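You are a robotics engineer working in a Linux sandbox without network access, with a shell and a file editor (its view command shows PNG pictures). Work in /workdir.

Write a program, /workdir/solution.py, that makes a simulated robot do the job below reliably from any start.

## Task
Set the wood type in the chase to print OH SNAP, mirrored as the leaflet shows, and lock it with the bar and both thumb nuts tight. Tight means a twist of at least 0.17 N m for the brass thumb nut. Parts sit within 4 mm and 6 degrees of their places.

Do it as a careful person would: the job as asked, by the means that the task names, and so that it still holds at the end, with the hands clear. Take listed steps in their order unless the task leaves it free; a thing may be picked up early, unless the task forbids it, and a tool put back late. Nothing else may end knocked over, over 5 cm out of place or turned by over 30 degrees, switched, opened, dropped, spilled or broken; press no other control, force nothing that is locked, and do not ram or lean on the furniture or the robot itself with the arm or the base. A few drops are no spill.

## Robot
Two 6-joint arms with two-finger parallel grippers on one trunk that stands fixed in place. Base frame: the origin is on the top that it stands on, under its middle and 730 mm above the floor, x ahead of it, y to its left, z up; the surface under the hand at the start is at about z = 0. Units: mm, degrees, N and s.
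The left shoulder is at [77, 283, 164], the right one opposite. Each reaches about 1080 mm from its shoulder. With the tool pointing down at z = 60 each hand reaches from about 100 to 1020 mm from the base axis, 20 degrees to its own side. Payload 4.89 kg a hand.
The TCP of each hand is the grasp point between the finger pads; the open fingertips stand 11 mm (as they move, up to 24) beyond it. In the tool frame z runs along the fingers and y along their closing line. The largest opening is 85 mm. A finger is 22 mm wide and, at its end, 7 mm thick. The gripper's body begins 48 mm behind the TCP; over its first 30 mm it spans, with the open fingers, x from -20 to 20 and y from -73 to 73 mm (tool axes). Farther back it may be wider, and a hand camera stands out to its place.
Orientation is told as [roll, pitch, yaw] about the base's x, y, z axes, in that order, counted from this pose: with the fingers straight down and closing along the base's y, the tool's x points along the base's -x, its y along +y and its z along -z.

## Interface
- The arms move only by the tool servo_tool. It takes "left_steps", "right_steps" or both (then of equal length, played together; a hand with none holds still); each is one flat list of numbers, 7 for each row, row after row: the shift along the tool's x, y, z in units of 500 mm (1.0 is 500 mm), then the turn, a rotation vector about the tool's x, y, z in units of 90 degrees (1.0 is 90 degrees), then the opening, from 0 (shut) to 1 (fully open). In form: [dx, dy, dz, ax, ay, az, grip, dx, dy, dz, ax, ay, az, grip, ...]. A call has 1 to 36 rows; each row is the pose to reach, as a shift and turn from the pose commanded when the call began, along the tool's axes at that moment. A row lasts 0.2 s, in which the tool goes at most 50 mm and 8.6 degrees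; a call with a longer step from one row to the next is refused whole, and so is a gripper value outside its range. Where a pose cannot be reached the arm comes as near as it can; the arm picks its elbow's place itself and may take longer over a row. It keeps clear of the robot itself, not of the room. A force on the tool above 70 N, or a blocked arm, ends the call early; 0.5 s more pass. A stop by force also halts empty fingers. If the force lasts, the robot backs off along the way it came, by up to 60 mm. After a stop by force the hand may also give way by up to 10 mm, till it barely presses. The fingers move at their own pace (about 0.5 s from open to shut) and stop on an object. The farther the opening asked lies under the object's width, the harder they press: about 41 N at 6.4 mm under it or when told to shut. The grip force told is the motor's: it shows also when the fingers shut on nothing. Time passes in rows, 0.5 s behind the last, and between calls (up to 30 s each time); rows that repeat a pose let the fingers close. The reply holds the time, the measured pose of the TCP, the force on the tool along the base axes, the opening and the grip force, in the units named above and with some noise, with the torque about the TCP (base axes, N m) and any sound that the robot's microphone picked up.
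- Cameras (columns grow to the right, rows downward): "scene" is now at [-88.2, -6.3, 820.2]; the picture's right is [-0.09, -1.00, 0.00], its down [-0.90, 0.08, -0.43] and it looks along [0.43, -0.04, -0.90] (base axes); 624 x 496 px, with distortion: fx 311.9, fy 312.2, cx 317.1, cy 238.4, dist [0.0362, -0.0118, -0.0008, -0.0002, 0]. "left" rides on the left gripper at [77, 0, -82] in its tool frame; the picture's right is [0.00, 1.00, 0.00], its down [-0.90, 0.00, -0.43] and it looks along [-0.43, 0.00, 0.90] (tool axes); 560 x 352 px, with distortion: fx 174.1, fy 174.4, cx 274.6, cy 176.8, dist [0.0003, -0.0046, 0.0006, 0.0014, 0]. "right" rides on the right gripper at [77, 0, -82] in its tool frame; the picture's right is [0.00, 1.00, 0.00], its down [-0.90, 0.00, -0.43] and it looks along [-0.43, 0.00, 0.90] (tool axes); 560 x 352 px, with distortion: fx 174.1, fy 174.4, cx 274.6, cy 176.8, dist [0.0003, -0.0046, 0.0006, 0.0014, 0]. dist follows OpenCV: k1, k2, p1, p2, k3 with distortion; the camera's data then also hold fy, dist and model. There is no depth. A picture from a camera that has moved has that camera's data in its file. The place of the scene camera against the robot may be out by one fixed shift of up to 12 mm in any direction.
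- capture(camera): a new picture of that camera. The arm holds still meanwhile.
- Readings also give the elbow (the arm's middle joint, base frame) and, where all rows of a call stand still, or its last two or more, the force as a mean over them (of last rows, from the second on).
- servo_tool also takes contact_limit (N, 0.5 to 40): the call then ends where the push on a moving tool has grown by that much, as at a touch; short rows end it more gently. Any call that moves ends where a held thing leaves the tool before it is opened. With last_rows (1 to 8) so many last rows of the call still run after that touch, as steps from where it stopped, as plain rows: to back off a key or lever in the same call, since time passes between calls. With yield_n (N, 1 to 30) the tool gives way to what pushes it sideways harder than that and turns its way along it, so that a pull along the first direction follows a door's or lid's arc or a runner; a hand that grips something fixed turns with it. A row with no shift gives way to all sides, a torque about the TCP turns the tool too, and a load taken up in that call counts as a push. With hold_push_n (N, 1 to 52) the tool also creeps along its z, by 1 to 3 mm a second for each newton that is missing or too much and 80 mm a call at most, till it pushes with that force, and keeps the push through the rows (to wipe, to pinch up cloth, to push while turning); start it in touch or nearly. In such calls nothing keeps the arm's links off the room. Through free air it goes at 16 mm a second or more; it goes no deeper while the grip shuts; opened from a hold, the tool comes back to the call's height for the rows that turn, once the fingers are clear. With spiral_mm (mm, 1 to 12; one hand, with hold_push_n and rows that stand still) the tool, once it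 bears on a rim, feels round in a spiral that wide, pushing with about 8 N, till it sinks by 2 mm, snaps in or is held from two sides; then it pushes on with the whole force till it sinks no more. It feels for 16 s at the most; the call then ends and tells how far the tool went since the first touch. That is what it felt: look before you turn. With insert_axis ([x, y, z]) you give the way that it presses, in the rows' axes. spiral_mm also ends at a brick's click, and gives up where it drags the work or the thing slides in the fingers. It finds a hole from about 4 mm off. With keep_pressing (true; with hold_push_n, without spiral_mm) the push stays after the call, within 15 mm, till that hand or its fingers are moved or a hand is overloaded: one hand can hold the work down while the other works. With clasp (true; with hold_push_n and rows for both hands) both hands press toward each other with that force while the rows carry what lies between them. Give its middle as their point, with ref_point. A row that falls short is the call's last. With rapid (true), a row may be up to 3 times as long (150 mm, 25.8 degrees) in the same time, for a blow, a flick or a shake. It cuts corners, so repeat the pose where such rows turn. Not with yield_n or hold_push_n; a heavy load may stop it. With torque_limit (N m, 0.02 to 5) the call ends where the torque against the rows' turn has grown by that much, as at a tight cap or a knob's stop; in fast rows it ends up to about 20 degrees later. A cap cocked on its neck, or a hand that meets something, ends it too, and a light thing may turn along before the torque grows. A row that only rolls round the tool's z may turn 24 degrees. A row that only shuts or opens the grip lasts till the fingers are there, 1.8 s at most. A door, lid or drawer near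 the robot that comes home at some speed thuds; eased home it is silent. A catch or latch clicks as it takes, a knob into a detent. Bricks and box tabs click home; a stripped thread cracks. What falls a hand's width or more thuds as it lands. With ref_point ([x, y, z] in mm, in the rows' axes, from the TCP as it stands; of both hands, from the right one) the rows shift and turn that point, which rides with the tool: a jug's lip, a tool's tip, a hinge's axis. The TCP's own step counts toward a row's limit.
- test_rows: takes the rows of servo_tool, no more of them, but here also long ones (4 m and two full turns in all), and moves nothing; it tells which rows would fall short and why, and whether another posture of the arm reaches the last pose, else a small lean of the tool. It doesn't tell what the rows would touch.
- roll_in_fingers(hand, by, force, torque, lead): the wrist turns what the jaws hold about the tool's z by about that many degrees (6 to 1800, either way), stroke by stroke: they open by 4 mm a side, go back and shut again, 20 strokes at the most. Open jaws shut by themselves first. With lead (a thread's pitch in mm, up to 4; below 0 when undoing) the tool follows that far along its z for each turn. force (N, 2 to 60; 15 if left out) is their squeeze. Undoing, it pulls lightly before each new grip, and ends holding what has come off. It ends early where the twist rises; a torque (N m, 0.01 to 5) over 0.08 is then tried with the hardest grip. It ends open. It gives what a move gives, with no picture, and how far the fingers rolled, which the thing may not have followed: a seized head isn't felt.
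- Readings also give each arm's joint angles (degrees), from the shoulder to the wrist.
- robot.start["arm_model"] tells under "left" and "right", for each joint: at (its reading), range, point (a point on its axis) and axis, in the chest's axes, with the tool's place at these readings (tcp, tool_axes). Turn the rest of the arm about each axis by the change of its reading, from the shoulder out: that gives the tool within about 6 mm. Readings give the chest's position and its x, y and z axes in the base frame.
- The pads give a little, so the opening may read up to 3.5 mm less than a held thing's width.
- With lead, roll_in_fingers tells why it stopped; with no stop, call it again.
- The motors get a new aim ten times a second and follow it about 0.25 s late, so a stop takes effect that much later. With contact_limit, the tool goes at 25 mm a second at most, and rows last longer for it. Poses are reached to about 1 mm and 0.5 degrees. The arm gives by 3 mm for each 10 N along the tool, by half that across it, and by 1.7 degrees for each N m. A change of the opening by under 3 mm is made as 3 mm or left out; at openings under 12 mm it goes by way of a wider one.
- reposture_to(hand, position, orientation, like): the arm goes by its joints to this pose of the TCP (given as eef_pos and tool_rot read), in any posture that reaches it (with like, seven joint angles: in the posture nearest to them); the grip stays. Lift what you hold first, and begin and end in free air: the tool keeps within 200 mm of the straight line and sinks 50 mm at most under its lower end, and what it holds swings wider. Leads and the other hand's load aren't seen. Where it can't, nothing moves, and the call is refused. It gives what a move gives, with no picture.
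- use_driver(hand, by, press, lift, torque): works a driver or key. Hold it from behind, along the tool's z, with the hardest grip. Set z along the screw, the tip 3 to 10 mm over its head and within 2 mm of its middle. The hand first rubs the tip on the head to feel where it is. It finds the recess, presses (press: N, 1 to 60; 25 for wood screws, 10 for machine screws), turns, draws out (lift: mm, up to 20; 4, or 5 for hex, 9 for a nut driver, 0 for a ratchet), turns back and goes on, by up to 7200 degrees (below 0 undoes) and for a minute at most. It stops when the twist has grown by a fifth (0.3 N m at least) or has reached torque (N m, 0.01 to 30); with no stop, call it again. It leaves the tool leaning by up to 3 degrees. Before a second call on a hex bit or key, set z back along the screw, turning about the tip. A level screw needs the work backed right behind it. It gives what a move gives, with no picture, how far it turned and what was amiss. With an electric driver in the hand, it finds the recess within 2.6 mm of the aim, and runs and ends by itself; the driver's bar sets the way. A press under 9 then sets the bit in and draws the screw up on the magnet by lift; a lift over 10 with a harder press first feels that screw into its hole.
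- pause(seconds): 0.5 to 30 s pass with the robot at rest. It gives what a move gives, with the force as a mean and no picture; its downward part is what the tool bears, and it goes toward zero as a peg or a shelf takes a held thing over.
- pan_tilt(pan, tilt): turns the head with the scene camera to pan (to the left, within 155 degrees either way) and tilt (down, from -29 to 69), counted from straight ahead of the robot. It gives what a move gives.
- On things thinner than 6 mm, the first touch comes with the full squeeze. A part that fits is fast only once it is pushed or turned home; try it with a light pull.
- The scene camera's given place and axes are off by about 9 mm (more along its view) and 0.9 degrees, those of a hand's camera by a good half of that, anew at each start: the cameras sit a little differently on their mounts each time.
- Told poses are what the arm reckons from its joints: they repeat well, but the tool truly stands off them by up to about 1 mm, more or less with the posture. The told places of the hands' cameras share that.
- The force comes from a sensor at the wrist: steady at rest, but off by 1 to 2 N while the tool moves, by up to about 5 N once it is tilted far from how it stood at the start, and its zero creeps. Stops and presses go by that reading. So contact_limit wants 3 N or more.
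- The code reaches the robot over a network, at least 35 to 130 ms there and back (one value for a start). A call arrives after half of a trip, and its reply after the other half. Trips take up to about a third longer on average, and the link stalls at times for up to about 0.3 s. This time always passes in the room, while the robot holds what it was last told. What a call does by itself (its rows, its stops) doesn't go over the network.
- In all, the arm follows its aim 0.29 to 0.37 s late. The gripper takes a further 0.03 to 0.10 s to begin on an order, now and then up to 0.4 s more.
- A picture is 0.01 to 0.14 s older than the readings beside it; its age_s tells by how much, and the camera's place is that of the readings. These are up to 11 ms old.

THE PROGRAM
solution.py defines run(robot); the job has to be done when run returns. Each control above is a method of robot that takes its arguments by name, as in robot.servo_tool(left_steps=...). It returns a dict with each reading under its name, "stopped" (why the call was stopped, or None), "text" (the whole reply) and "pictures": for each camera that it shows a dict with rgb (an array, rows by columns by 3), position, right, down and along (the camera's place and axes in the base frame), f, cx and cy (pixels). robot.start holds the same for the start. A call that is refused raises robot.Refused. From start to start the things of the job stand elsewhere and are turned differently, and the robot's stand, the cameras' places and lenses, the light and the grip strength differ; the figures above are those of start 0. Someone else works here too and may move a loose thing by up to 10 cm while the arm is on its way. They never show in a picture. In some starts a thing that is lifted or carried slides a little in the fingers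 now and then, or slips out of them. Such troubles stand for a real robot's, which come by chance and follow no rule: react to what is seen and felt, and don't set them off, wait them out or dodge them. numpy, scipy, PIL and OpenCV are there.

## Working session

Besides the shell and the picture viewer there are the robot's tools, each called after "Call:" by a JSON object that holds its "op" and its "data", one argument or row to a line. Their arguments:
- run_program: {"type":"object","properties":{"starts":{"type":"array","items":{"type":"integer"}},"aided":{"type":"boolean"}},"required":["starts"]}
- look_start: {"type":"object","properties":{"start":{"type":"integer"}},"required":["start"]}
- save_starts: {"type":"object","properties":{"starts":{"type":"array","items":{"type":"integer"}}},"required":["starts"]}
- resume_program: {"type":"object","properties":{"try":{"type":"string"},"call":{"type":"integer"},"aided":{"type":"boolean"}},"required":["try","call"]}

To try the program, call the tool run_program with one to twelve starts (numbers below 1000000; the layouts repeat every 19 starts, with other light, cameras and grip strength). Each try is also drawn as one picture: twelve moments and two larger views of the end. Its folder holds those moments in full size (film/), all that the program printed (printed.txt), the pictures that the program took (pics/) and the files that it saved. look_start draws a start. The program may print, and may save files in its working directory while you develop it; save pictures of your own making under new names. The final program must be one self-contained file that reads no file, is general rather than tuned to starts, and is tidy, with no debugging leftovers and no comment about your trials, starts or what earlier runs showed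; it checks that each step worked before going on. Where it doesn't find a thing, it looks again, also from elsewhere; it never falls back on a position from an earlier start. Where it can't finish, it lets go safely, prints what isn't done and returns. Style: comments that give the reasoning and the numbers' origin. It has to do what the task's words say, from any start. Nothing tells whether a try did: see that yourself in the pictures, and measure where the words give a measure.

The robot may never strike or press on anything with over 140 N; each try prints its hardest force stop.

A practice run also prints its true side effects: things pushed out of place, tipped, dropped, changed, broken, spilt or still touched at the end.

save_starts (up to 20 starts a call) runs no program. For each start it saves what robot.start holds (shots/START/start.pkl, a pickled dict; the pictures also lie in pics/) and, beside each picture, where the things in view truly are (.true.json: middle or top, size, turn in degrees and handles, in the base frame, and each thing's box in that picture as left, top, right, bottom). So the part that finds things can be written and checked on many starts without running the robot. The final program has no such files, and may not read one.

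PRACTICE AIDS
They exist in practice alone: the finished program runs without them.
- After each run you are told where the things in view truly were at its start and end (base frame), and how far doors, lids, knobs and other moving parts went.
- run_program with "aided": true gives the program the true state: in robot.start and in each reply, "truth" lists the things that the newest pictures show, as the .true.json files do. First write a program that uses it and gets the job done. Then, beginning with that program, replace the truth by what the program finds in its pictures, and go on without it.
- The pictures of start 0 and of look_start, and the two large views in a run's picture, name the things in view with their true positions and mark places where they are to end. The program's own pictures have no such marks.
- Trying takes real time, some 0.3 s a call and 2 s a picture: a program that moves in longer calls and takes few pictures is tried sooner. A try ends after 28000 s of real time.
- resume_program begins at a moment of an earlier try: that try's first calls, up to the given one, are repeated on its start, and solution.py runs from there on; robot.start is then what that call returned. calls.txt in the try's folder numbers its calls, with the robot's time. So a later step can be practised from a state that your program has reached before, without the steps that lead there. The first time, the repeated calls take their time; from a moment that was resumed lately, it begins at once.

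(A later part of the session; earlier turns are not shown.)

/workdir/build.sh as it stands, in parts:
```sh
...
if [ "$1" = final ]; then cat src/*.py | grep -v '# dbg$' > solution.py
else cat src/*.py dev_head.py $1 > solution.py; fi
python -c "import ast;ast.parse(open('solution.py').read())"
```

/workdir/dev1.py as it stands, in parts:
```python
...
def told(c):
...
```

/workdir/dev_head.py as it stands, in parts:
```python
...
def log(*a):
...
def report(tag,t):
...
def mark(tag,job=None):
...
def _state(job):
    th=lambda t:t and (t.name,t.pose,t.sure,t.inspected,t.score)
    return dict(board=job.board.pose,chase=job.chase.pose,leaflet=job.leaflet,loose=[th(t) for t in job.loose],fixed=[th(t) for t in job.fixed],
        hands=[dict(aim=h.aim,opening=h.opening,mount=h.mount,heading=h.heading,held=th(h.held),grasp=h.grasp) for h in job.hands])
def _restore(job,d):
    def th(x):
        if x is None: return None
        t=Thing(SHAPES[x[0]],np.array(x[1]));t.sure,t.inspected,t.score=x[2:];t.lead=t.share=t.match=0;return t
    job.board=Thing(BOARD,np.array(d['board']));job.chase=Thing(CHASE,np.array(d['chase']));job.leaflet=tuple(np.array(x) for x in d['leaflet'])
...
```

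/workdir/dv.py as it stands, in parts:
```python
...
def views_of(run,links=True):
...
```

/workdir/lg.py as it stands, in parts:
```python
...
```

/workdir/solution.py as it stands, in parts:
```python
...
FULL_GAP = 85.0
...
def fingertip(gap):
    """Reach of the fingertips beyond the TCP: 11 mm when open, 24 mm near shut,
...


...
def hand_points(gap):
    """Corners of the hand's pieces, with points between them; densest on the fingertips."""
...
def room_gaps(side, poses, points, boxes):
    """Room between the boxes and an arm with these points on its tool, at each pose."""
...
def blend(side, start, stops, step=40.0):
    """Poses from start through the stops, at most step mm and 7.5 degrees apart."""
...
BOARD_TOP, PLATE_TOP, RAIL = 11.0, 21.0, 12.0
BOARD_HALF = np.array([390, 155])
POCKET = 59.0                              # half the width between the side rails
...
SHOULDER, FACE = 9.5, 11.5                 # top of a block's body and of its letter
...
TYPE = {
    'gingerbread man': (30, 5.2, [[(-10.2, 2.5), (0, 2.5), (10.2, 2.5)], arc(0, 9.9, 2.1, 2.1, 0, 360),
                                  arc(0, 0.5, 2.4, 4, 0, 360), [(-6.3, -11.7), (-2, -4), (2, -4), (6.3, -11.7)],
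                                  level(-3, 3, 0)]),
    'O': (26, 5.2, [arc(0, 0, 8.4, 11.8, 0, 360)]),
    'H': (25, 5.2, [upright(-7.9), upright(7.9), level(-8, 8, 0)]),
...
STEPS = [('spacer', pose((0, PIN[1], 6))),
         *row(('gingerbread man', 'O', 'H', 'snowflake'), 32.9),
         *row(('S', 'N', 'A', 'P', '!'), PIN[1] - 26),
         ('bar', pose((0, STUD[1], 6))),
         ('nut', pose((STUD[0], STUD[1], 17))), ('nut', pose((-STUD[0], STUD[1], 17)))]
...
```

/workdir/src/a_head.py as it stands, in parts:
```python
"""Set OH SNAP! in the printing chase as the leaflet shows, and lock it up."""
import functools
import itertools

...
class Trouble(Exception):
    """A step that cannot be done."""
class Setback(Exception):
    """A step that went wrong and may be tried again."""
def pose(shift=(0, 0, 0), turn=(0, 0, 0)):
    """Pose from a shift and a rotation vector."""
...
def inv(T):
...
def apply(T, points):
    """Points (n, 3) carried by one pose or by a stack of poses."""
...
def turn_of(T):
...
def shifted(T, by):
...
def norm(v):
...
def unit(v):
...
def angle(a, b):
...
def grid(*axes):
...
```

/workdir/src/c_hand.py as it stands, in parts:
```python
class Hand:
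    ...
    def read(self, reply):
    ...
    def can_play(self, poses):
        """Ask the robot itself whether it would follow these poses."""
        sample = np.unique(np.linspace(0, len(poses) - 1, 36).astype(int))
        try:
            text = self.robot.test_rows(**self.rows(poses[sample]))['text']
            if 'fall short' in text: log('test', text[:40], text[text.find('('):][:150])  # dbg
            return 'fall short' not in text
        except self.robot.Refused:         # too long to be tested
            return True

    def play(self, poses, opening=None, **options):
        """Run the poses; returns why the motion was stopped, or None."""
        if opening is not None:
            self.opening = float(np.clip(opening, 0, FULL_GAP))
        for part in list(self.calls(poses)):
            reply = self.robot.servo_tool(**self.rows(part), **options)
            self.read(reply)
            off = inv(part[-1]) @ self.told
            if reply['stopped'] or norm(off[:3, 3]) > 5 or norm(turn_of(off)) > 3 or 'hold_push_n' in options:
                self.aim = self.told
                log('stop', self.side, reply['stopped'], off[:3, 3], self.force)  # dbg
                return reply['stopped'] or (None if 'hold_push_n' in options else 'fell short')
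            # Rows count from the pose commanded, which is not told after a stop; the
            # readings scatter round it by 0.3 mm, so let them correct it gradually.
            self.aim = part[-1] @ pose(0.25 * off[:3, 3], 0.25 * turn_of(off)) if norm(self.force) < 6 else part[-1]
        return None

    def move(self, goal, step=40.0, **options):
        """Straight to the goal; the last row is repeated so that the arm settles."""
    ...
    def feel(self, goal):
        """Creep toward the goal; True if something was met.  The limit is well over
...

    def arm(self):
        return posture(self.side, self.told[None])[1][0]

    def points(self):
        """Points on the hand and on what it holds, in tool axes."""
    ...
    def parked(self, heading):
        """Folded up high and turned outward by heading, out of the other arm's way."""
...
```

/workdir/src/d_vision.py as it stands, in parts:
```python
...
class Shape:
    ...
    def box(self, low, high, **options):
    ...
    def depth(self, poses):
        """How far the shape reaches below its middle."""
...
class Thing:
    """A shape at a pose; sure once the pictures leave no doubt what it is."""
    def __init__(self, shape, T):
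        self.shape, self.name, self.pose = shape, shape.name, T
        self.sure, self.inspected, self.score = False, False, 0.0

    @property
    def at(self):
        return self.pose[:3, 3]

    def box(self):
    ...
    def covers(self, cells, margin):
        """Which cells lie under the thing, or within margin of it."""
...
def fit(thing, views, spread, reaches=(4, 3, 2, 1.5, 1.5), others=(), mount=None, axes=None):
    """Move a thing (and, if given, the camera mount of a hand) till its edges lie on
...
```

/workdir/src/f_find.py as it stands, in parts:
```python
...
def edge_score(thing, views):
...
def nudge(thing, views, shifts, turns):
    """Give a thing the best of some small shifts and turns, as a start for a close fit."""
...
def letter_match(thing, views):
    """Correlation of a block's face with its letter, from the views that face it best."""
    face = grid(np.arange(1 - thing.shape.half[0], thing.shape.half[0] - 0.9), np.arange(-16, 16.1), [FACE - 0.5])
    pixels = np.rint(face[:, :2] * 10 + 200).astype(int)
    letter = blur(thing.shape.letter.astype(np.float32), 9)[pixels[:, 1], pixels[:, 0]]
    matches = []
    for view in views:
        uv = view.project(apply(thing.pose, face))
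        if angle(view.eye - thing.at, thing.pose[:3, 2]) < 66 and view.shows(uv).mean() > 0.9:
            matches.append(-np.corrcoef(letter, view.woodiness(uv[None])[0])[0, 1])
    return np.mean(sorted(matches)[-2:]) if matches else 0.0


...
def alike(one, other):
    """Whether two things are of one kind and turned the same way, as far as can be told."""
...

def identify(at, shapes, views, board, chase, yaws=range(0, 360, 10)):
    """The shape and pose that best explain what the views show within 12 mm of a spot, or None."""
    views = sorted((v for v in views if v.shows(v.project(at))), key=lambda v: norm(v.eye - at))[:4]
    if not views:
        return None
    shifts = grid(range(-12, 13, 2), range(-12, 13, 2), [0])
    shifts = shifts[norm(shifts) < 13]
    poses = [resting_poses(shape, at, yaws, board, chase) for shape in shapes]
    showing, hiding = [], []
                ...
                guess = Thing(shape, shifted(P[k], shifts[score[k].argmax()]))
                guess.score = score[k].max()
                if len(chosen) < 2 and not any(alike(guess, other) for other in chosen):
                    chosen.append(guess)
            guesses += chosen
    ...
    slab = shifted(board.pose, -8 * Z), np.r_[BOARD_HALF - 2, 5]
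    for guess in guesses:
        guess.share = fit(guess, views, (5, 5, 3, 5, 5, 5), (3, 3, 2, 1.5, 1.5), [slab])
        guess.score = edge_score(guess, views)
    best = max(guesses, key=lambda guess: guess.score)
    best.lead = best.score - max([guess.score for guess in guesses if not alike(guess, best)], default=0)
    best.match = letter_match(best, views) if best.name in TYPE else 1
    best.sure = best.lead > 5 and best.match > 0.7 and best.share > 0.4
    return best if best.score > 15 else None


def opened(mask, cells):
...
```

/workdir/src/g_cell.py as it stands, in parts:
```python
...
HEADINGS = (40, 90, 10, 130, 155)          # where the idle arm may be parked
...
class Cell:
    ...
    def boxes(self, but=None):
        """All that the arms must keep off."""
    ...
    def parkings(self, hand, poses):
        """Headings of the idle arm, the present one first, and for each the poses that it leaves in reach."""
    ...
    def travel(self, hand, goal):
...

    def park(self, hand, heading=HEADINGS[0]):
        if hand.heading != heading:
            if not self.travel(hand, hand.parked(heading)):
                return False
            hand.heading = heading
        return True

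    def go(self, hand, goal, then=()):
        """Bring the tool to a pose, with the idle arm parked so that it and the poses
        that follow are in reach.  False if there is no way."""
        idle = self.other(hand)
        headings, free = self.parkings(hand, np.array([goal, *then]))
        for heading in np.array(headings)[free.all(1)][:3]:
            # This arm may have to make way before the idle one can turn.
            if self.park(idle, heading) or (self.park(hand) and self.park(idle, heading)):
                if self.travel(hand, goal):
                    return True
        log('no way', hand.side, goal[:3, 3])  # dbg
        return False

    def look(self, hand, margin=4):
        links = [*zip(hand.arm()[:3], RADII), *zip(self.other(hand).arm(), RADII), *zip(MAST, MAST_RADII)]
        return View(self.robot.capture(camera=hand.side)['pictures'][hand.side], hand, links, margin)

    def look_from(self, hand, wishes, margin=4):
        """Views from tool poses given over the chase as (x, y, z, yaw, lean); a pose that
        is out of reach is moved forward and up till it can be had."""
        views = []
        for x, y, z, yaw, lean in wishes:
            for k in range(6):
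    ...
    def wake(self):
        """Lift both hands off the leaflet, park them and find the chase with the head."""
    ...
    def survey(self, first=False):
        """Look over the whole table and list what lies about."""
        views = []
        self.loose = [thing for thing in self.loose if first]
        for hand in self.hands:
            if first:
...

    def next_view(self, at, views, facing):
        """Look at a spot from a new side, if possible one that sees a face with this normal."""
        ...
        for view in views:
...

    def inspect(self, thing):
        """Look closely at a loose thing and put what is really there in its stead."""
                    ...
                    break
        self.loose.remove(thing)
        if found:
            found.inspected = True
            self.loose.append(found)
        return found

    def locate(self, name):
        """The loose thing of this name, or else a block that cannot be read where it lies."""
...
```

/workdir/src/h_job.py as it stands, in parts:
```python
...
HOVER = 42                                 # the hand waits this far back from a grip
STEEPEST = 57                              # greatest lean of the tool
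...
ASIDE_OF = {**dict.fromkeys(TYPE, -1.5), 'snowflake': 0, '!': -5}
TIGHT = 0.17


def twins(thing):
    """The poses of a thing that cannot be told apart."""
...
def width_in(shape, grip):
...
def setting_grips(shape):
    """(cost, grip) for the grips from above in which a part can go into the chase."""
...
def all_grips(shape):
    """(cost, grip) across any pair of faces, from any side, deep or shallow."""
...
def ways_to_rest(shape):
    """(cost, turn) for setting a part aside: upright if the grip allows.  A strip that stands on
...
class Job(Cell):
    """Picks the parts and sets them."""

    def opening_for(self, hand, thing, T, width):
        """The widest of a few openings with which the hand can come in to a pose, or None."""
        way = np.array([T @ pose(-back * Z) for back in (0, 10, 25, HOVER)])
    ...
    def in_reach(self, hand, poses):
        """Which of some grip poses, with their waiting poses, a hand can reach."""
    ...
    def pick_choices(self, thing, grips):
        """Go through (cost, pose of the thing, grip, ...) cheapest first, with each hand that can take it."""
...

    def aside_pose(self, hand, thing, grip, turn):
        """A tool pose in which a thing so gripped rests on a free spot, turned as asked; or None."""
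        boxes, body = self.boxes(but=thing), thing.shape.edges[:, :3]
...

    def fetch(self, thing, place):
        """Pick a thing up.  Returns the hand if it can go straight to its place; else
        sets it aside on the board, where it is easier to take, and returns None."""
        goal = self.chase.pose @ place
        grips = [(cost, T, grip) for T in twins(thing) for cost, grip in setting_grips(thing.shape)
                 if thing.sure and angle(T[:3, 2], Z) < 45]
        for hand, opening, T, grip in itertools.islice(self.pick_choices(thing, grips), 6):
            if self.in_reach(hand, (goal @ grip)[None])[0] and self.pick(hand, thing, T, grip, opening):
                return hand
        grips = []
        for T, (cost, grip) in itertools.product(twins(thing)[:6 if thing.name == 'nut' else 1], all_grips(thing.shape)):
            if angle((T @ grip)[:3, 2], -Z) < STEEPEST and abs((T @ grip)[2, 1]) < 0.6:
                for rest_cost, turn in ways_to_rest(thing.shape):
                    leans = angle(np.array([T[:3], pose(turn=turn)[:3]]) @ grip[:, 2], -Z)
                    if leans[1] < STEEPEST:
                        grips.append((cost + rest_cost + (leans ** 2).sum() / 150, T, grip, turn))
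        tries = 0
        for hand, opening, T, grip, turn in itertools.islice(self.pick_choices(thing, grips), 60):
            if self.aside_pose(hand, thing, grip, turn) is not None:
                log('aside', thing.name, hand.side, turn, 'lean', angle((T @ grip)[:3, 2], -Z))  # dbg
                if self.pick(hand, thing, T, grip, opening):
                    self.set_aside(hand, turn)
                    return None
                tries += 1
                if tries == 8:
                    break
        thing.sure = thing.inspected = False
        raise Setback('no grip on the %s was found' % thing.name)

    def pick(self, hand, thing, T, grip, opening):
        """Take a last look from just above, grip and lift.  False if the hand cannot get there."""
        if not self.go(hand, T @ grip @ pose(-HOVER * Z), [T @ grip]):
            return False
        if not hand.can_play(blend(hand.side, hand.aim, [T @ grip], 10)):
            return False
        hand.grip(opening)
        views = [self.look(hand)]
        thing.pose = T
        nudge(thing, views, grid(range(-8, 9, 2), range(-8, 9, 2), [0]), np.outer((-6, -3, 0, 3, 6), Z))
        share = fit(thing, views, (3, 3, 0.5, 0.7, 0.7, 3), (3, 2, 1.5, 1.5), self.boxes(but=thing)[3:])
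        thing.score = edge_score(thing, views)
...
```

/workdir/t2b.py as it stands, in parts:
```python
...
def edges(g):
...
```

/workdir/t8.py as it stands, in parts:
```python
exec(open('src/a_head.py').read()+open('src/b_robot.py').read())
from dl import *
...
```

```bash
cd /workdir
python - <<'E'
def sub(p,*pairs):
    s=open(p).read()
    for a,b in pairs:
        assert s.count(a)==1,(p,a,s.count(a))
        s=s.replace(a,b)
    open(p,'w').write(s)
open('ed.py','w').write('''def sub(p,*pairs):
    s=open(p).read()
    for a,b in pairs:
        assert s.count(a)==1,(p,a,s.count(a))
        s=s.replace(a,b)
    open(p,'w').write(s)
def between(p,a,b,new):
    s=open(p).read();i=s.index(a);j=s.index(b,i) if b else len(s)
    open(p,'w').write(s[:i]+new+s[j:])
''')
from ed import *
sub('src/c_hand.py',
("""                log('stop', self.side, reply['stopped'], off[:3, 3], self.force)  # dbg
                return reply['stopped'] or (None if 'hold_push_n' in options else 'fell short')
""","""                if 'as was asked' not in str(reply['stopped']): log('stop', self.side, reply['stopped'], off[:3, 3], self.force, self.told[:3, 3])  # dbg
                if self.held and 'left the tool' in str(reply['stopped']):
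                    raise Setback('the %s slipped out' % self.held.name)
                return reply['stopped'] or 'fell short'
"""),
(" or 'hold_push_n' in options:",":"),
("""    def arm(self):
""","""    def roll(self, by, **options):
        \"\"\"Turn what is held stroke by stroke; returns why that was stopped, or None.\"\"\"
        reply = self.robot.roll_in_fingers(hand=self.side, by=float(by), **options)
        self.read(reply)
        self.aim, self.opening = self.told, self.gap
        log('roll', by, reply.get('fingers rolled'), reply['stopped'], self.told[:3, 3], self.gap)  # dbg
        return reply['stopped']

    def held_width(self):
        return 2 * self.held.shape.half @ np.abs(self.grasp[1, :3]).round()

    def holds(self):
        \"\"\"Whether the jaws still stand on the thing: empty, they shut 10 mm further.\"\"\"
        return -6.5 < self.gap - self.held_width() < 6.5

    def arm(self):
"""))
sub('src/f_find.py',
("""if matches else 0.0""","""if matches else np.nan"""),
('''"""Correlation of a block's face with its letter, from the views that face it best."""
''','''"""Correlation of a block's face with its letter in the views that face it best; nan if none does."""
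    if thing.name not in TYPE:
        return 1.0
'''),
("""    best.lead = best.score - max([guess.score for guess in guesses if not alike(guess, best)], default=0)
    best.match = letter_match(best, views) if best.name in TYPE else 1
    best.sure = best.lead > 5 and best.match > 0.7 and best.share > 0.4
""","""    lead = best.score - max([guess.score for guess in guesses if not alike(guess, best)], default=0)
    settle(best, board, chase)
    share = fit(best, views, (2, 2, 0.4, 0.3, 0.3, 3), (2, 1.5, 1.5), [slab])
    best.sure = lead > 5 and share > 0.4 and letter_match(best, views) > 0.7
    best.lead, best.share, best.match = lead, share, letter_match(best, views)  # dbg
"""),
("guess.share = fit(guess","fit(guess"),
("""def identify(at,""",'''def settle(thing, board, chase):
    """Lay a thing exactly flat where it can only be lying flat, on the board or beside it."""
    outline = apply(thing.pose, np.vstack([0 * X, thing.shape.edges[:, :3]]))
    outside = (np.abs(apply(inv(board.pose), outline)[:, :2]) - BOARD_HALF).max(1)
    up = thing.pose[:3, :3] @ np.rint(thing.pose[2, :3])
    if angle(up, Z) < 10 and (outside[0] < -3 or outside.min() > 0) and not chase.covers(outline, 0).any():
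        flat = pose(thing.at, unit(np.cross(up, Z)) * angle(up, Z)) @ shifted(thing.pose, -thing.at)
        flat[2, 3] = BOARD_TOP * (outside[0] < 0) + thing.shape.depth(flat)
        if abs(flat[2, 3] - thing.at[2]) < 4:
            thing.pose = flat


def identify(at,'''))
between('src/g_cell.py',"    def park(self","    def look(self",'''    def park(self, hand, heading=HEADINGS[0]):
        """Fold the arm in front, then swing it round its base from heading to heading."""
        ring = sorted(HEADINGS)
        while hand.heading != heading:
            if hand.heading is None:
                step = min(heading, HEADINGS[0])
            else:
                step = ring[ring.index(hand.heading) + np.sign(heading - hand.heading)]
            if not self.travel(hand, hand.parked(step)):
                return False
            hand.heading = step
        return True

    def go(self, hand, goal, then=()):
        """Bring the tool to a pose, with the idle arm parked so that it and the poses
        that follow are in reach.  False if there is no way."""
        idle = self.other(hand)
        headings, free = self.parkings(hand, np.array([goal, *then]))
        for heading in np.array(headings)[free.all(1)][:3]:
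            # This arm may have to make way before the idle one can turn.
            if self.park(idle, heading) or (self.park(hand) and self.park(idle, heading)):
                if hand.heading is not None:
                    self.park(hand, min(hand.heading, HEADINGS[0]))
                if self.travel(hand, goal):
                    return True
        log('no way', hand.side, goal[:3, 3], 'from', hand.aim[:3, 3], free.all(1))  # dbg
        return False

''')
sub('src/g_cell.py',
("""        self.loose = [thing for thing in self.loose if first]
""",""),
("""        self.loose.remove(thing)
        if found:
            found.inspected = True
            self.loose.append(found)
        return found
""","""        self.loose.remove(thing)
        if found and all(norm(found.at - other.at) > 10 for other in self.loose + self.fixed):
            found.inspected = True
            self.loose.append(found)
"""),
("""    def next_view(""",'''    def follow_chase(self, views, held=()):
        """The chase stands loose on the board, so measure it anew; what is set in it moves along."""
        before = self.chase.pose
        share = fit(self.chase, views, (1.5, 1.5, 0.2, 0.02, 0.02, 1), (7, 5, 3, 2, 1.5, 1.5),
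                    [thing.box() for thing in (*self.fixed, *held)])
        log('chase', share, (inv(before) @ self.chase.pose)[:3, 3], turn_of(inv(before) @ self.chase.pose)[2])  # dbg
        if share < 0.4:
            self.chase.pose = before
        for thing in self.fixed:
            thing.pose = self.chase.pose @ inv(before) @ thing.pose

    def next_view('''))
sub('src/d_vision.py',("""        self.sure, self.inspected, self.score = False, False, 0.0
""","""        self.sure, self.inspected, self.score = False, False, 0.0
        self.place = None                  # where it belongs in the chase, once it is set

    def doubt(self):
        self.sure = self.inspected = False
"""))
between('src/h_job.py',"    def fetch(self",None,'''    def fetch(self, thing, place):
        """Pick a thing up in a grip with which it can go straight to its place.  Returns the hand, or None."""
        goal = self.chase.pose @ place
        grips = [(cost, T, grip) for T in twins(thing) for cost, grip in setting_grips(thing.shape)
                 if thing.sure and angle(T[:3, 2], Z) < 45]
        for hand, opening, T, grip in itertools.islice(self.pick_choices(thing, grips), 6):
            if self.in_reach(hand, (goal @ grip)[None])[0] and self.pick(hand, thing, T, grip, opening):
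                return hand
        return None

    def bring_out(self, thing):
        """Take a thing in whatever grip there is, and put it where it is easier to take."""
        grips = []
        for T, (cost, grip) in itertools.product(twins(thing)[:6 if thing.name == 'nut' else 1], all_grips(thing.shape)):
            if angle((T @ grip)[:3, 2], -Z) < STEEPEST and abs((T @ grip)[2, 1]) < 0.6:
                for rest_cost, turn in ways_to_rest(thing.shape):
                    leans = angle(np.array([T[:3], pose(turn=turn)[:3]]) @ grip[:, 2], -Z)
                    if leans[1] < STEEPEST:
                        grips.append((cost + rest_cost + (leans ** 2).sum() / 150, T, grip, turn))
        tries = 0
        for hand, opening, T, grip, turn in itertools.islice(self.pick_choices(thing, grips), 60):
            if next(self.aside_poses(hand, thing, grip, turn), None) is not None:
                log('aside', thing.name, hand.side, turn, 'lean', angle((T @ grip)[:3, 2], -Z), 'grip', grip[:3, 1], grip[:3, 2], grip[:3, 3], 'opening', opening)  # dbg
                if self.pick(hand, thing, T, grip, opening):
                    return self.set_aside(hand, turn)
                tries += 1
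                if tries == 8:
                    break
        thing.doubt()
        raise Setback('no grip on the %s was found' % thing.name)

    def pick(self, hand, thing, T, grip, opening):
        """Take a last look from just above, grip and lift.  False if the hand cannot get there."""
        if not (self.go(hand, T @ grip @ pose(-HOVER * Z), [T @ grip])
                and hand.can_play(blend(hand.side, hand.aim, [T @ grip], 10))):
            return False
        hand.grip(opening)
        views = [self.look(hand)]
        thing.pose = T
        nudge(thing, views, grid(range(-8, 9, 2), range(-8, 9, 2), [0]), np.outer((-6, -3, 0, 3, 6), Z))
        share = fit(thing, views, (3, 3, 0.5, 0.7, 0.7, 3), (3, 2, 1.5, 1.5), self.boxes(but=thing)[3:])
        thing.score = edge_score(thing, views)  # dbg
        thing.share, thing.match, thing.lead = share, letter_match(thing, views), 0  # dbg
        report('hover ' + hand.side, thing)  # dbg
        was_read = thing.sure
        thing.doubt()                      # till it is safely in the hand
        if share < 0.3 or edge_score(thing, views) < 5 or (was_read and letter_match(thing, views) < 0.5):
            thing.pose = T
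            raise Setback('the %s is not where it was' % thing.name)
        goal, width = thing.pose @ grip, width_in(thing.shape, grip)
        hand.move(goal @ pose(-22 * Z)) or hand.move(goal, step=2.5, contact_limit=6)
        if norm(hand.aim[:3, 3] - goal[:3, 3]) > 2.5:
            raise Setback('the fingers met something beside the %s' % thing.name)
        hand.grip(width - 10)
        log('gripped', hand.gap, width, hand.force)  # dbg
        # The pads give up to 3.5 mm; an unread block may be of another width than thought.
        if not -4.5 < hand.gap - width < 1.5 + 4 * (not was_read):
            hand.grip(opening)
            raise Setback('the %s was not gripped' % thing.name)
        self.loose.remove(thing)
        # The jaws have centred it and turned it square to them.
        grasp = inv(hand.told) @ thing.pose
        squaring = np.degrees(np.cross(grasp[:3, :3] @ grip[:3, 1], Y))
        hand.held, hand.grasp = thing, pose(grasp[:3, 3] * [1, 0, 1], squaring) @ shifted(grasp, -grasp[:3, 3])
        if hand.move(hand.aim @ pose(-HOVER * Z), step=5, contact_limit=12):
            hand.move(goal, step=2.5, contact_limit=6)
            self.let_go(hand)
            raise Setback('the %s did not come up' % thing.name)
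        return True

    def sight(self, hand):
        """Measure how the part sits in the fingers, where it may have slid or swung."""
        thing, axes = hand.held, hand.told[:3, :3]
        if not hand.holds():
            raise Setback('the %s slipped out' % thing.name)
        views = [self.look(hand, 0)]
        thing.pose = hand.told @ hand.grasp
        nudge(thing, views, grid(range(-9, 10), [0], range(-2, 7, 2)) @ axes.T, np.outer(range(-24, 25, 3), axes[:, 1]))
        share = fit(thing, views, (3, 0.3, 1.2, 0.2, 3, 0.2), (3, 2, 1.5, 1.5, 1.5), axes=axes)
        was = hand.grasp  # dbg
        hand.grasp = inv(hand.told) @ thing.pose
        log('in hand', thing.name, 'share', share, 'shift', hand.grasp[:3, 3] - was[:3, 3], 'turn', turn_of(hand.grasp @ inv(was)), 'grip', inv(hand.grasp)[:3, 3])  # dbg
        return views

    def draw_back(self, hand):
        """Back off along the fingers, then open them wide to clear the camera's view."""
        hand.move(hand.aim @ pose(-HOVER * Z), step=8)
        for opening in (FULL_GAP, 60):
            if room_gaps(hand.side, hand.aim[None], hand_points(opening), self.boxes())[0] > 5:
                return hand.grip(opening)

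    def let_go(self, hand):
        """Open and draw back; the thing is listed as loose till it is checked."""
        thing, width = hand.held, max(hand.held_width(), hand.gap - 9)
        thing.pose, hand.held = hand.told @ hand.grasp, None
        self.loose.append(thing)
        hand.grip(width + 9)
        self.draw_back(hand)

    def set_aside(self, hand, turn=None):
        """Put the held thing down on a free spot of the board."""
        thing = hand.held
        self.sight(hand)
        grip = inv(hand.grasp)
        for rest in [turn] * (turn is not None) + [rest for _, rest in ways_to_rest(thing.shape)]:
            if angle(pose(turn=rest)[:3, :3] @ grip[:3, 2], -Z) < STEEPEST + 8:
                for T in itertools.islice(self.aside_poses(hand, thing, grip, rest), 4):
                    if self.go(hand, shifted(T, 35 * Z), [T]):
                        hand.move(shifted(T, 12 * Z), step=5, contact_limit=8) or hand.feel(shifted(T, -0.5 * Z))
                        return self.let_go(hand)
        raise Trouble('there is no room to put the %s down' % thing.name)

    def play_in_line(self, thing, place):
        """Shifts from a block's place at which to lower it, with room to spare, and at which to leave
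        it, up against its right neighbour and the spacer.  The last of a line goes in the middle."""
        (x, y), left, right = place[:2, 3], -POCKET, POCKET
        for other in self.fixed:
            u, v, _ = apply(inv(self.chase.pose), other.at[None])[0]
            if other.name in TYPE and abs(v - y) < 10:
                left = max(left, u + other.shape.half[0]) if u < x else left
                right = min(right, u - other.shape.half[0]) if u > x else right
        middle, snug = (left + right) / 2 - x, right - thing.shape.half[0] - x
        return (np.array([max(middle, snug - 2.2), -1.2 * (y < 0), 0]),
                np.array([max(middle, min(0, snug - 0.2)), 0.3 * (y < 0), 0]))

    def seat(self, hand, place):
        """Lower the held part into its place; where it meets something, look again and shift a little."""
        thing = hand.held
        name, foot = thing.name, place[2, 3] - thing.shape.half[2]
        rise = (RAIL if name == 'spacer' else 2 * FACE) + 4 - foot      # clears all that is round it
        spare, home = self.play_in_line(thing, place) if name in TYPE else (0 * Z, 0 * Z)

        def tool(shift):
            return self.chase.pose @ shifted(place, shift) @ inv(hand.grasp)

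        def height():
            return (inv(self.chase.pose) @ hand.aim @ hand.grasp)[2, 3] - place[2, 3]

        if not self.go(hand, tool(spare + (rise + 12) * Z), [tool(spare)]):
            raise Setback('there is no way to the chase with the %s' % name)
        for shift in ((0, 0), (0, 0), (-0.8, 0), (0.8, 0), (0, -0.8), (0, 0.8)):
            # A part that has slid in the fingers may hang lower than is thought, so look from higher first.
            if height() > rise + 6:
                self.sight(hand)
            if angle(tool(spare)[:3, 2], -Z) > 10:
                break
            hand.move(tool(spare + rise * Z))
            self.follow_chase(self.sight(hand), [thing])
            way = spare + [*shift, 0]
            tip = inv(self.chase.pose) @ tool(way) @ [0, 0, fingertip(hand.gap), 1]
            # How low to go, and how high a touch still shows it to be in: the bar stops where the
            # fingers would meet the type and slides the rest; the nut rests where its thread starts.
            low = {'bar': 2 * FACE + 0.7 - tip[2], 'nut': THREAD - 1.5, 'spacer': -1}.get(name, 1.2)
            high = {'bar': low + 1.5, 'nut': THREAD + 2}.get(name, 5)
            hand.move(tool(way + (rise - 1.5) * Z))
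            met = hand.feel(tool(way + low * Z))
            log('down', name, shift, 'met', met, 'height', height(), 'low', low, hand.force, 'spare', spare, 'home', home)  # dbg
            if height() < high:
                if name in TYPE:
                    hand.move(tool(home + (way - spare) * (home == spare) + (height() + 0.5 * met) * Z), step=1)
                    hand.feel(shifted(hand.aim, -(height() + 1.2) * Z))
                if name == 'nut':
                    self.screw(hand, height)
                return self.let_go(hand)
            hand.move(shifted(hand.aim, (rise - height()) * Z))
        raise Setback('the %s did not go in' % name)

    def twist(self, hand):
        """The twist that the nut stands, felt degree by degree up to a little over what is asked."""
        hand.grip(hand.held_width() - 10)
        start, rest = hand.aim, hand.torque[2]
        for turn in range(1, 7):
            hand.play([start @ pose(turn=turn * Z)] * 3)
            twist = hand.torque[2] - rest
            if twist > TIGHT + 0.04:       # the sensor's noise is about 0.01 N m
                break
        hand.grip(hand.held_width() + 9)
        log('twist', turn, twist)  # dbg
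        return twist

    def screw(self, hand, height):
        """Run the nut down the stud and tighten it; one that binds or spins is backed off again."""
        start = height()
        for _ in range(6):                 # one call turns for a minute, about three turns
            turns = np.clip(height() + 1.5, 0.5, 4) / PITCH
            if hand.roll(360 * turns, force=15, torque=1.45 * TIGHT, lead=PITCH):
                if height() > THREAD - 2:
                    break
                if self.twist(hand) > TIGHT + 0.04:
                    return
            elif height() < -1.8:
                break
        for _ in range(4):
            if hand.roll(-360 * np.clip(start + 1 - height(), 0.5, 4) / PITCH, force=40, lead=-PITCH) or height() > start:
                break
        if hand.holds():
            hand.grip(hand.held_width() - 10)
        raise Setback('the nut did not run down its stud')

    def sits(self, thing, place, views):
        """Whether the views show a thing in its place, with a margin on the 4 mm and 6 degrees allowed."""
        goal = self.chase.pose @ place
        seen = Thing(thing.shape, goal)
        nudge(seen, views, grid(range(-6, 7, 2), range(-6, 7, 2), (0, 4, 9)), np.outer((-6, 0, 6), Z))
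        share = fit(seen, views, (2, 2, 1.5, 1.5, 1.5, 3), (3, 2, 1.5, 1.5),
                    [other.box() for other in self.fixed if other is not thing])
        off = inv(goal) @ seen.pose
        log('CHECK', thing.name, share, edge_score(seen, views), off[:3, 3], turn_of(off), letter_match(seen, views))  # dbg
        if share > 0.3 and norm(off[:3, 3]) < 3 and norm(turn_of(off)) < 4 and letter_match(seen, views) > 0.6:
            thing.pose = seen.pose
            return True
        return False

    def check(self, thing, place, views):
        """Count a loose thing as set if it sits in its place in these views, or else in two more."""
        for _ in range(2):
            if views:
                self.follow_chase(views, [thing])
                if self.sits(thing, place, views):
                    self.loose.remove(thing)
                    thing.sure, thing.place = True, place
                    self.fixed.append(thing)
                    return True
            views = self.views_of((self.chase.pose @ place)[:3, 3], 2)
        return False

    def audit(self):
        """Look over all that is set; what has been knocked out of its place counts as loose again."""
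        doubted = self.fixed
        for _ in range(2):
            views = self.views_of(self.chase.at, 2) if doubted else []
            self.follow_chase(views)
            doubted = [thing for thing in doubted if not self.sits(thing, thing.place, views)]
        for thing in doubted:
            if thing.name != 'nut':        # a tightened nut cannot have moved
                self.fixed.remove(thing)
                self.loose.append(thing)
                self.inspect(thing)
        self.audited = True

    def recover(self):
        """Free the hands after a setback."""
        for hand in self.hands:
            if hand.held:
                hand.grip(hand.opening)    # gives empty fingers time to shut
                if hand.holds():
                    hand.move(shifted(hand.aim, max(0, 105 - hand.aim[2, 3]) * Z), step=5, contact_limit=12)
                    self.set_aside(hand)
                else:                      # look for it first right under where it was lost
                    thing = hand.held
                    self.let_go(hand)
                    thing.pose[2, 3] = BOARD_TOP + thing.shape.half[2]
                    self.audited &= not self.chase.covers(thing.at, 80)
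            elif hand.heading is None and room_gaps(hand.side, hand.aim[None], hand.points(), self.boxes())[0] < 8:
                self.draw_back(hand)

    def advance(self, name, place):
        """Do the next thing that brings a part nearer to its place."""
        thing = self.locate(name)
        strays = [other for other in [thing] + self.loose
                  if self.chase.covers(other.at, 0) and (other.sure or other.score > 30)]
        if strays:                         # what lies in the chase but not in its place has to come out first
            self.audited = False
            if strays[0] is not thing or name == 'nut' or not self.check(thing, place, []):
                self.bring_out(max(strays, key=lambda stray: stray.at[2]))
        elif not self.audited:
            self.audit()
        else:
            hand = self.fetch(thing, place)
            if hand is None:
                return self.bring_out(thing)
            self.seat(hand, place)
            if not self.check(thing, place, [self.look(hand)]):
                raise Setback('the %s does not sit in its place' % name)
            # All the type is proofed once more before it is locked, and again at the end.
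            self.audited = name != '!' and bool(self.left_to_do())

    def left_to_do(self):
        return [(name, place) for name, place in STEPS if not any(thing.place is place for thing in self.fixed)]

    def work(self):
        self.wake()
        self.survey(first=True)
        attempts = collections.Counter()
        while self.left_to_do() or not self.audited:
            name, place = (self.left_to_do() or STEPS[-1:])[0]
            attempts[id(place)] += 1
            if attempts[id(place)] > 16:
                raise Trouble('the %s could not be set' % name)
            try:
                self.recover()
                mark('step ' + name, self)  # dbg
                self.advance(name, place) if self.left_to_do() else self.audit()
            except (Setback, self.robot.Refused) as setback:
                print('Trying again:', setback)
                log('SETBACK', setback)  # dbg

    def rest(self):
        """Put down whatever is still held and take both hands away."""
        for tidy in (self.recover, self.recover, *[functools.partial(self.park, hand) for hand in 2 * self.hands]):
            with contextlib.suppress(Setback, Trouble, self.robot.Refused):
                tidy()


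def run(robot):
    job = Job(robot)
    try:
        job.work()
    except (Trouble, Setback, robot.Refused) as trouble:
        print('Stopped, because %s. Not done: %s.' % (trouble, ', '.join(name for name, _ in job.left_to_do())))
    job.rest()
''')
sub('src/h_job.py',
('''    def aside_pose(self, hand, thing, grip, turn):
        """A tool pose in which a thing so gripped rests on a free spot, turned as asked; or None."""''','''    def aside_poses(self, hand, thing, grip, turn):
        """Tool poses in which a thing so gripped rests on a free spot, turned as asked."""'''),
("""                    return T
        return None

    def fetch""","""                    yield T
                    break

    def fetch"""),
("TIGHT = 0.17\n","""TIGHT = 0.17                               # N m, as the task asks
PITCH, THREAD = 1.0, 5.8                   # M6; a nut's thread takes hold this far over its seat
"""),
('''    """Picks the parts and sets them."""
''','''    """Picks the parts and sets them."""

    audited = True                         # False while what is set may have been disturbed
'''))
sub('src/a_head.py',("import functools\n","import collections\nimport contextlib\nimport functools\n"))
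sub('src/g_cell.py',("""    def inspect(self""",'''    def views_of(self, at, count):
        """A few views down on a spot, from different sides."""
        views = []
        for _ in range(count):
            views += filter(None, [self.next_view(at, views, Z)])
        return views

    def inspect(self'''))
sub('dev_head.py',
("th=lambda t:t and (t.name,t.pose,t.sure,t.inspected,t.score)","th=lambda t:t and (t.name,t.pose,t.sure,t.inspected,t.score,next((k for k,s in enumerate(STEPS) if s[1] is t.place),None))"),
("t.sure,t.inspected,t.score=x[2:];","t.sure,t.inspected,t.score=x[2:5];t.place=None if x[5] is None else STEPS[x[5]][1];"))
E
./build.sh && python -m pyflakes solution.py 2>/dev/null | head
```

```text
(no output)
```

Call:
{"op": "run_program", "data": {
  "starts": [1,2,7,14,12],
  "aided": true
}}

```text
start 1: the program did not end by itself; ended at 144 s after 84 calls; force stops 0; side effects: none; picture: runs/011_start1/film.png
truly, at the start (base frame, mm): gingerbread man block middle [179.0, -69.0, 19.0], turned 79.0 degrees; letter o block middle [294.0, 253.0, 23.0], turned 38.0 degrees; letter h block middle [526.0, -179.0, 13.0], turned 101.0 degrees; snowflake block middle [219.0, 365.0, 23.0], turned 179.0 degrees; letter s block middle [482.0, 53.0, 23.0], turned -88.0 degrees; letter n block middle [151.0, 257.0, 12.0], turned 107.0 degrees; letter a block middle [300.0, 449.0, 23.0], turned -80.0 degrees; letter p block middle [214.0, -272.0, 23.0], turned -21.0 degrees; exclamation mark block middle [474.0, 138.0, 23.0], turned 157.0 degrees; line spacer middle [402.0, 437.0, 17.0], turned -119.0 degrees; locking bar middle [265.0, 47.0, 17.0], turned -87.0 degrees; brass thumb nut middle [476.0, -1.0, 16.0], turned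 12.0 degrees; brass thumb nut middle [386.0, -285.0, 16.0], turned -160.0 degrees; wood type greeting leaflet middle [610.0, 70.0, 133.0], turned -90.0 degrees; printing chase middle [370.0, 70.0, 27.0], turned -90.0 degrees; blue project board middle [345.0, 70.0, 6.0], turned -90.0 degrees
truly, at the end (base frame, mm): gingerbread man block middle [179.0, -69.0, 19.0], turned 79.0 degrees; letter o block middle [294.0, 253.0, 23.0], turned 38.0 degrees; letter h block middle [526.0, -179.0, 13.0], turned 101.0 degrees; snowflake block middle [219.0, 365.0, 23.0], turned 179.0 degrees; letter s block middle [482.0, 53.0, 23.0], turned -88.0 degrees; letter n block middle [151.0, 257.0, 12.0], turned 107.0 degrees; letter a block middle [300.0, 449.0, 23.0], turned -80.0 degrees; letter p block middle [214.0, -272.0, 23.0], turned -21.0 degrees; exclamation mark block middle [474.0, 138.0, 23.0], turned 157.0 degrees; line spacer middle [402.0, 437.0, 17.0], turned -119.0 degrees; locking bar middle [265.0, 47.0, 17.0], turned -87.0 degrees; brass thumb nut middle [476.0, -1.0, 16.0], turned 12.0 degrees; brass thumb nut middle [386.0, -285.0, 16.0], turned -160.0 degrees; printing chase middle [370.0, 70.0, 27.0], turned -90.0 degrees; blue project board middle [345.0, 70.0, 6.0], turned -90.0 degrees; letter e block middle [345.0, -180.0, 23.0], turned -83.0 degrees

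start 2: the program ran to its end; ended at 1946 s after 831 calls; force stops 0; side effects: none; picture: runs/011_start2/film.png
truly, at the start (base frame, mm): gingerbread man block middle [191.0, -101.0, 23.0], turned 113.0 degrees; letter o block middle [485.0, 347.0, 23.0], turned 69.0 degrees; letter h block middle [404.0, -398.0, 13.0], turned 115.0 degrees; snowflake block middle [167.0, 284.0, 17.0], turned 92.0 degrees; letter s block middle [476.0, -84.0, 23.0], turned 156.0 degrees; letter a block middle [327.0, 257.0, 23.0], turned 105.0 degrees; letter p block middle [157.0, -292.0, 12.0], turned 12.0 degrees; exclamation mark block middle [476.0, -14.0, 23.0], turned -148.0 degrees; line spacer middle [412.0, 406.0, 17.0], turned -78.0 degrees; locking bar middle [163.0, 58.0, 6.0], turned -87.0 degrees; brass thumb nut middle [467.0, -204.0, 16.0], turned -36.0 degrees; brass thumb nut middle [320.0, -361.0, 16.0], turned -6.0 degrees; wood type greeting leaflet middle [610.0, 20.0, 133.0], turned -90.0 degrees; letter t block middle [260.0, 265.0, 23.0], turned -96.0 degrees; printing chase middle [370.0, 20.0, 27.0], turned -90.0 degrees; letter e block middle [345.0, -230.0, 23.0], turned -83.0 degrees
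truly, at the end (base frame, mm): gingerbread man block middle [402.0, -23.0, 33.0], turned -90.0 degrees; letter o block middle [402.0, 5.0, 33.0], turned 90.0 degrees; letter h block middle [402.0, 31.0, 33.0], turned 90.0 degrees; snowflake block middle [402.0, 61.0, 33.0], turned 90.0 degrees; letter s block middle [349.0, -27.0, 33.0], turned -90.0 degrees; letter n block middle [349.0, -2.0, 33.0], turned -90.0 degrees; letter a block middle [349.0, 24.0, 33.0], turned -90.0 degrees; letter p block middle [349.0, 50.0, 33.0], turned -90.0 degrees; exclamation mark block middle [349.0, 70.0, 33.0], turned -90.0 degrees; line spacer middle [375.0, 20.0, 27.0], turned 90.0 degrees; locking bar middle [320.0, 20.0, 27.0], turned -90.0 degrees; brass thumb nut middle [320.0, -66.0, 38.0], turned 44.0 degrees; brass thumb nut middle [320.0, 106.0, 38.0], turned -78.0 degrees; white tray middle [230.0, -580.0, 14.0], turned -90.0 degrees
Trying again: no grip on the spacer was found
Trying again: no grip on the spacer was found
Trying again: no grip on the ! was found
Trying again: no grip on the ! was found
Trying again: no grip on the ! was found
Trying again: no grip on the ! was found
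Trying again: no grip on the ! was found
Trying again: no grip on the ! was found
Trying again: no grip on the ! was found
Trying again: no grip on the ! was found
Trying again: no grip on the ! was found
Trying again: no grip on the ! was found
Trying again: no grip on the ! was found
Trying again: no grip on the ! was found
Stopped, because the spacer could not be set. Not done: spacer, !.

start 7: the program ran to its end; ended at 907 s after 413 calls; force stops 0; side effects: none; picture: runs/011_start7/film.png
truly, at the start (base frame, mm): gingerbread man block middle [175.0, -135.0, 18.0], turned -104.0 degrees; letter o block middle [398.0, 151.0, 23.0], turned -64.0 degrees; letter h block middle [328.0, -426.0, 23.0], turned 91.0 degrees; snowflake block middle [203.0, 225.0, 23.0], turned -166.0 degrees; letter s block middle [458.0, -248.0, 23.0], turned -161.0 degrees; letter n block middle [248.0, -118.0, 23.0], turned -171.0 degrees; letter a block middle [318.0, 267.0, 23.0], turned 156.0 degrees; letter p block middle [285.0, -323.0, 23.0], turned 110.0 degrees; exclamation mark block middle [413.0, 100.0, 23.0], turned 28.0 degrees; line spacer middle [521.0, 200.0, 9.0], turned 86.0 degrees; locking bar middle [181.0, 34.0, 14.0], turned -96.0 degrees; brass thumb nut middle [485.0, -139.0, 16.0], turned -109.0 degrees; brass thumb nut middle [492.0, -330.0, 16.0], turned -58.0 degrees; wood type greeting leaflet middle [610.0, -80.0, 133.0], turned -90.0 degrees; printing chase middle [370.0, -80.0, 27.0], turned -90.0 degrees; letter e block middle [345.0, -330.0, 23.0], turned -83.0 degrees
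truly, at the end (base frame, mm): gingerbread man block middle [174.0, -135.0, 18.0], turned -104.0 degrees; letter o block middle [398.0, 151.0, 23.0], turned -64.0 degrees; letter h block middle [328.0, -426.0, 23.0], turned 91.0 degrees; snowflake block middle [203.0, 225.0, 23.0], turned -166.0 degrees; letter s block middle [458.0, -248.0, 23.0], turned -161.0 degrees; letter n block middle [248.0, -118.0, 23.0], turned -171.0 degrees; letter a block middle [318.0, 267.0, 23.0], turned 156.0 degrees; letter p block middle [285.0, -323.0, 23.0], turned 110.0 degrees; exclamation mark block middle [413.0, 100.0, 23.0], turned 28.0 degrees; line spacer middle [415.0, -370.0, 20.0], turned 179.0 degrees; locking bar middle [180.0, 34.0, 14.0], turned -95.0 degrees; brass thumb nut middle [485.0, -139.0, 16.0], turned -109.0 degrees; brass thumb nut middle [492.0, -330.0, 16.0], turned -58.0 degrees; box leaflet middle [519.0, 830.0, 133.0], turned -90.0 degrees; letter e block middle [345.0, -330.0, 23.0], turned -83.0 degrees; white tray middle [230.0, -680.0, 14.0], turned -90.0 degrees
Stopped, because the spacer could not be set. Not done: spacer, gingerbread man, O, H, snowflake, S, N, A, P, !, bar, nut, nut.

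start 14: the program ran to its end; ended at 1334 s after 703 calls; force stops 0; side effects: none; picture: runs/011_start14/film.png
truly, at the start (base frame, mm): gingerbread man block middle [279.0, -395.0, 23.0], turned -112.0 degrees; letter o block middle [282.0, 391.0, 13.0], turned 112.0 degrees; letter h block middle [447.0, -378.0, 23.0], turned 121.0 degrees; snowflake block middle [179.0, 101.0, 18.0], turned 95.0 degrees; letter s block middle [384.0, -185.0, 23.0], turned -164.0 degrees; letter n block middle [170.0, 314.0, 12.0], turned 20.0 degrees; letter a block middle [389.0, 262.0, 23.0], turned -1.0 degrees; letter p block middle [159.0, 23.0, 12.0], turned -159.0 degrees; exclamation mark block middle [385.0, 145.0, 23.0], turned -34.0 degrees; line spacer middle [351.0, 358.0, 17.0], turned -91.0 degrees; locking bar middle [202.0, -132.0, 17.0], turned -113.0 degrees; brass thumb nut middle [474.0, -166.0, 16.0], turned 162.0 degrees; brass thumb nut middle [514.0, -297.0, 5.0], turned -67.0 degrees; wood type greeting leaflet middle [612.0, -9.0, 133.0], turned -89.0 degrees; letter e block middle [345.0, -280.0, 23.0], turned -83.0 degrees; printing chase middle [370.0, -30.0, 27.0], turned -90.0 degrees
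truly, at the end (base frame, mm): gingerbread man block middle [362.0, -379.0, 23.0], turned -109.0 degrees; letter o block middle [433.0, -288.0, 23.0], turned 150.0 degrees; letter h block middle [447.0, -378.0, 23.0], turned 121.0 degrees; snowflake block middle [178.0, 101.0, 18.0], turned 94.0 degrees; letter s block middle [384.0, -185.0, 23.0], turned -164.0 degrees; letter n block middle [170.0, 314.0, 12.0], turned 20.0 degrees; letter a block middle [389.0, 262.0, 23.0], turned -1.0 degrees; letter p block middle [255.0, -330.0, 23.0], turned -14.0 degrees; exclamation mark block middle [385.0, 145.0, 23.0], turned -34.0 degrees; line spacer middle [376.0, -30.0, 27.0], turned -90.0 degrees; locking bar middle [202.0, -132.0, 17.0], turned -113.0 degrees; brass thumb nut middle [474.0, -166.0, 16.0], turned 162.0 degrees; brass thumb nut middle [514.0, -297.0, 5.0], turned -67.0 degrees; white tray middle [230.0, -630.0, 14.0], turned -90.0 degrees; box leaflet middle [519.0, 880.0, 133.0], turned -90.0 degrees
Trying again: the gingerbread man is not where it was
Stopped, because the gingerbread man could not be set. Not done: gingerbread man, O, H, snowflake, S, N, A, P, !, bar, nut, nut.

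start 12: the program ran to its end; ended at 1276 s after 670 calls; force stops 0; side effects: none; picture: runs/011_start12/film.png
truly, at the start (base frame, mm): gingerbread man block middle [202.0, -180.0, 23.0], turned -97.0 degrees; letter o block middle [484.0, 228.0, 23.0], turned 155.0 degrees; letter h block middle [410.0, -417.0, 23.0], turned 69.0 degrees; letter s block middle [481.0, -59.0, 23.0], turned -81.0 degrees; letter n block middle [192.0, 67.0, 23.0], turned -13.0 degrees; letter a block middle [309.0, 302.0, 23.0], turned 136.0 degrees; letter p block middle [253.0, -393.0, 23.0], turned -13.0 degrees; exclamation mark block middle [384.0, 147.0, 23.0], turned -22.0 degrees; line spacer middle [433.0, 313.0, 17.0], turned -130.0 degrees; locking bar middle [265.0, -175.0, 17.0], turned 93.0 degrees; brass thumb nut middle [483.0, -193.0, 16.0], turned 174.0 degrees; brass thumb nut middle [414.0, -278.0, 16.0], turned -15.0 degrees; wood type greeting leaflet middle [610.0, -30.0, 133.0], turned -90.0 degrees; printing chase middle [370.0, -30.0, 27.0], turned -90.0 degrees; blue project board middle [345.0, -30.0, 6.0], turned -90.0 degrees; window handle middle [779.0, -94.0, 647.0], turned to 0.0 degrees (shut 0.0, open 90.0)
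truly, at the end (base frame, mm): gingerbread man block middle [403.0, -72.0, 33.0], turned -90.0 degrees; letter o block middle [403.0, -44.0, 33.0], turned -90.0 degrees; letter h block middle [403.0, -18.0, 33.0], turned -90.0 degrees; snowflake block middle [403.0, 12.0, 33.0], turned -90.0 degrees; letter s block middle [350.0, -77.0, 33.0], turned -90.0 degrees; letter n block middle [350.0, -52.0, 33.0], turned 90.0 degrees; letter a block middle [350.0, -26.0, 33.0], turned -90.0 degrees; letter p block middle [350.0, 0.0, 33.0], turned -90.0 degrees; exclamation mark block middle [351.0, 21.0, 33.0], turned -90.0 degrees; line spacer middle [376.0, -30.0, 27.0], turned -90.0 degrees; locking bar middle [265.0, -175.0, 17.0], turned 93.0 degrees; brass thumb nut middle [483.0, -193.0, 16.0], turned 174.0 degrees; brass thumb nut middle [414.0, -278.0, 16.0], turned -15.0 degrees; white tray middle [230.0, -630.0, 14.0], turned -90.0 degrees; box leaflet middle [519.0, 880.0, 133.0], turned -90.0 degrees
truly, parts that move: window handle turns from 0 (shut) to 90 (open) degrees: 0 at the start, 0 to 0 on the way, 0 at the end
Trying again: the N slipped out
Trying again: no grip on the spacer was found
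Trying again: the ! did not go in
Trying again: the ! did not go in
Trying again: no grip on the spacer was found
Trying again: no grip on the spacer was found
Trying again: no grip on the spacer was found
Trying again: no grip on the spacer was found
Trying again: no grip on the spacer was found
Trying again: no grip on the spacer was found
Trying again: no grip on the spacer was found
Trying again: no grip on the spacer was found
Trying again: no grip on the spacer was found
Trying again: no grip on the spacer was found
Stopped, because the spacer could not be set. Not done: spacer, bar, nut, nut.
```

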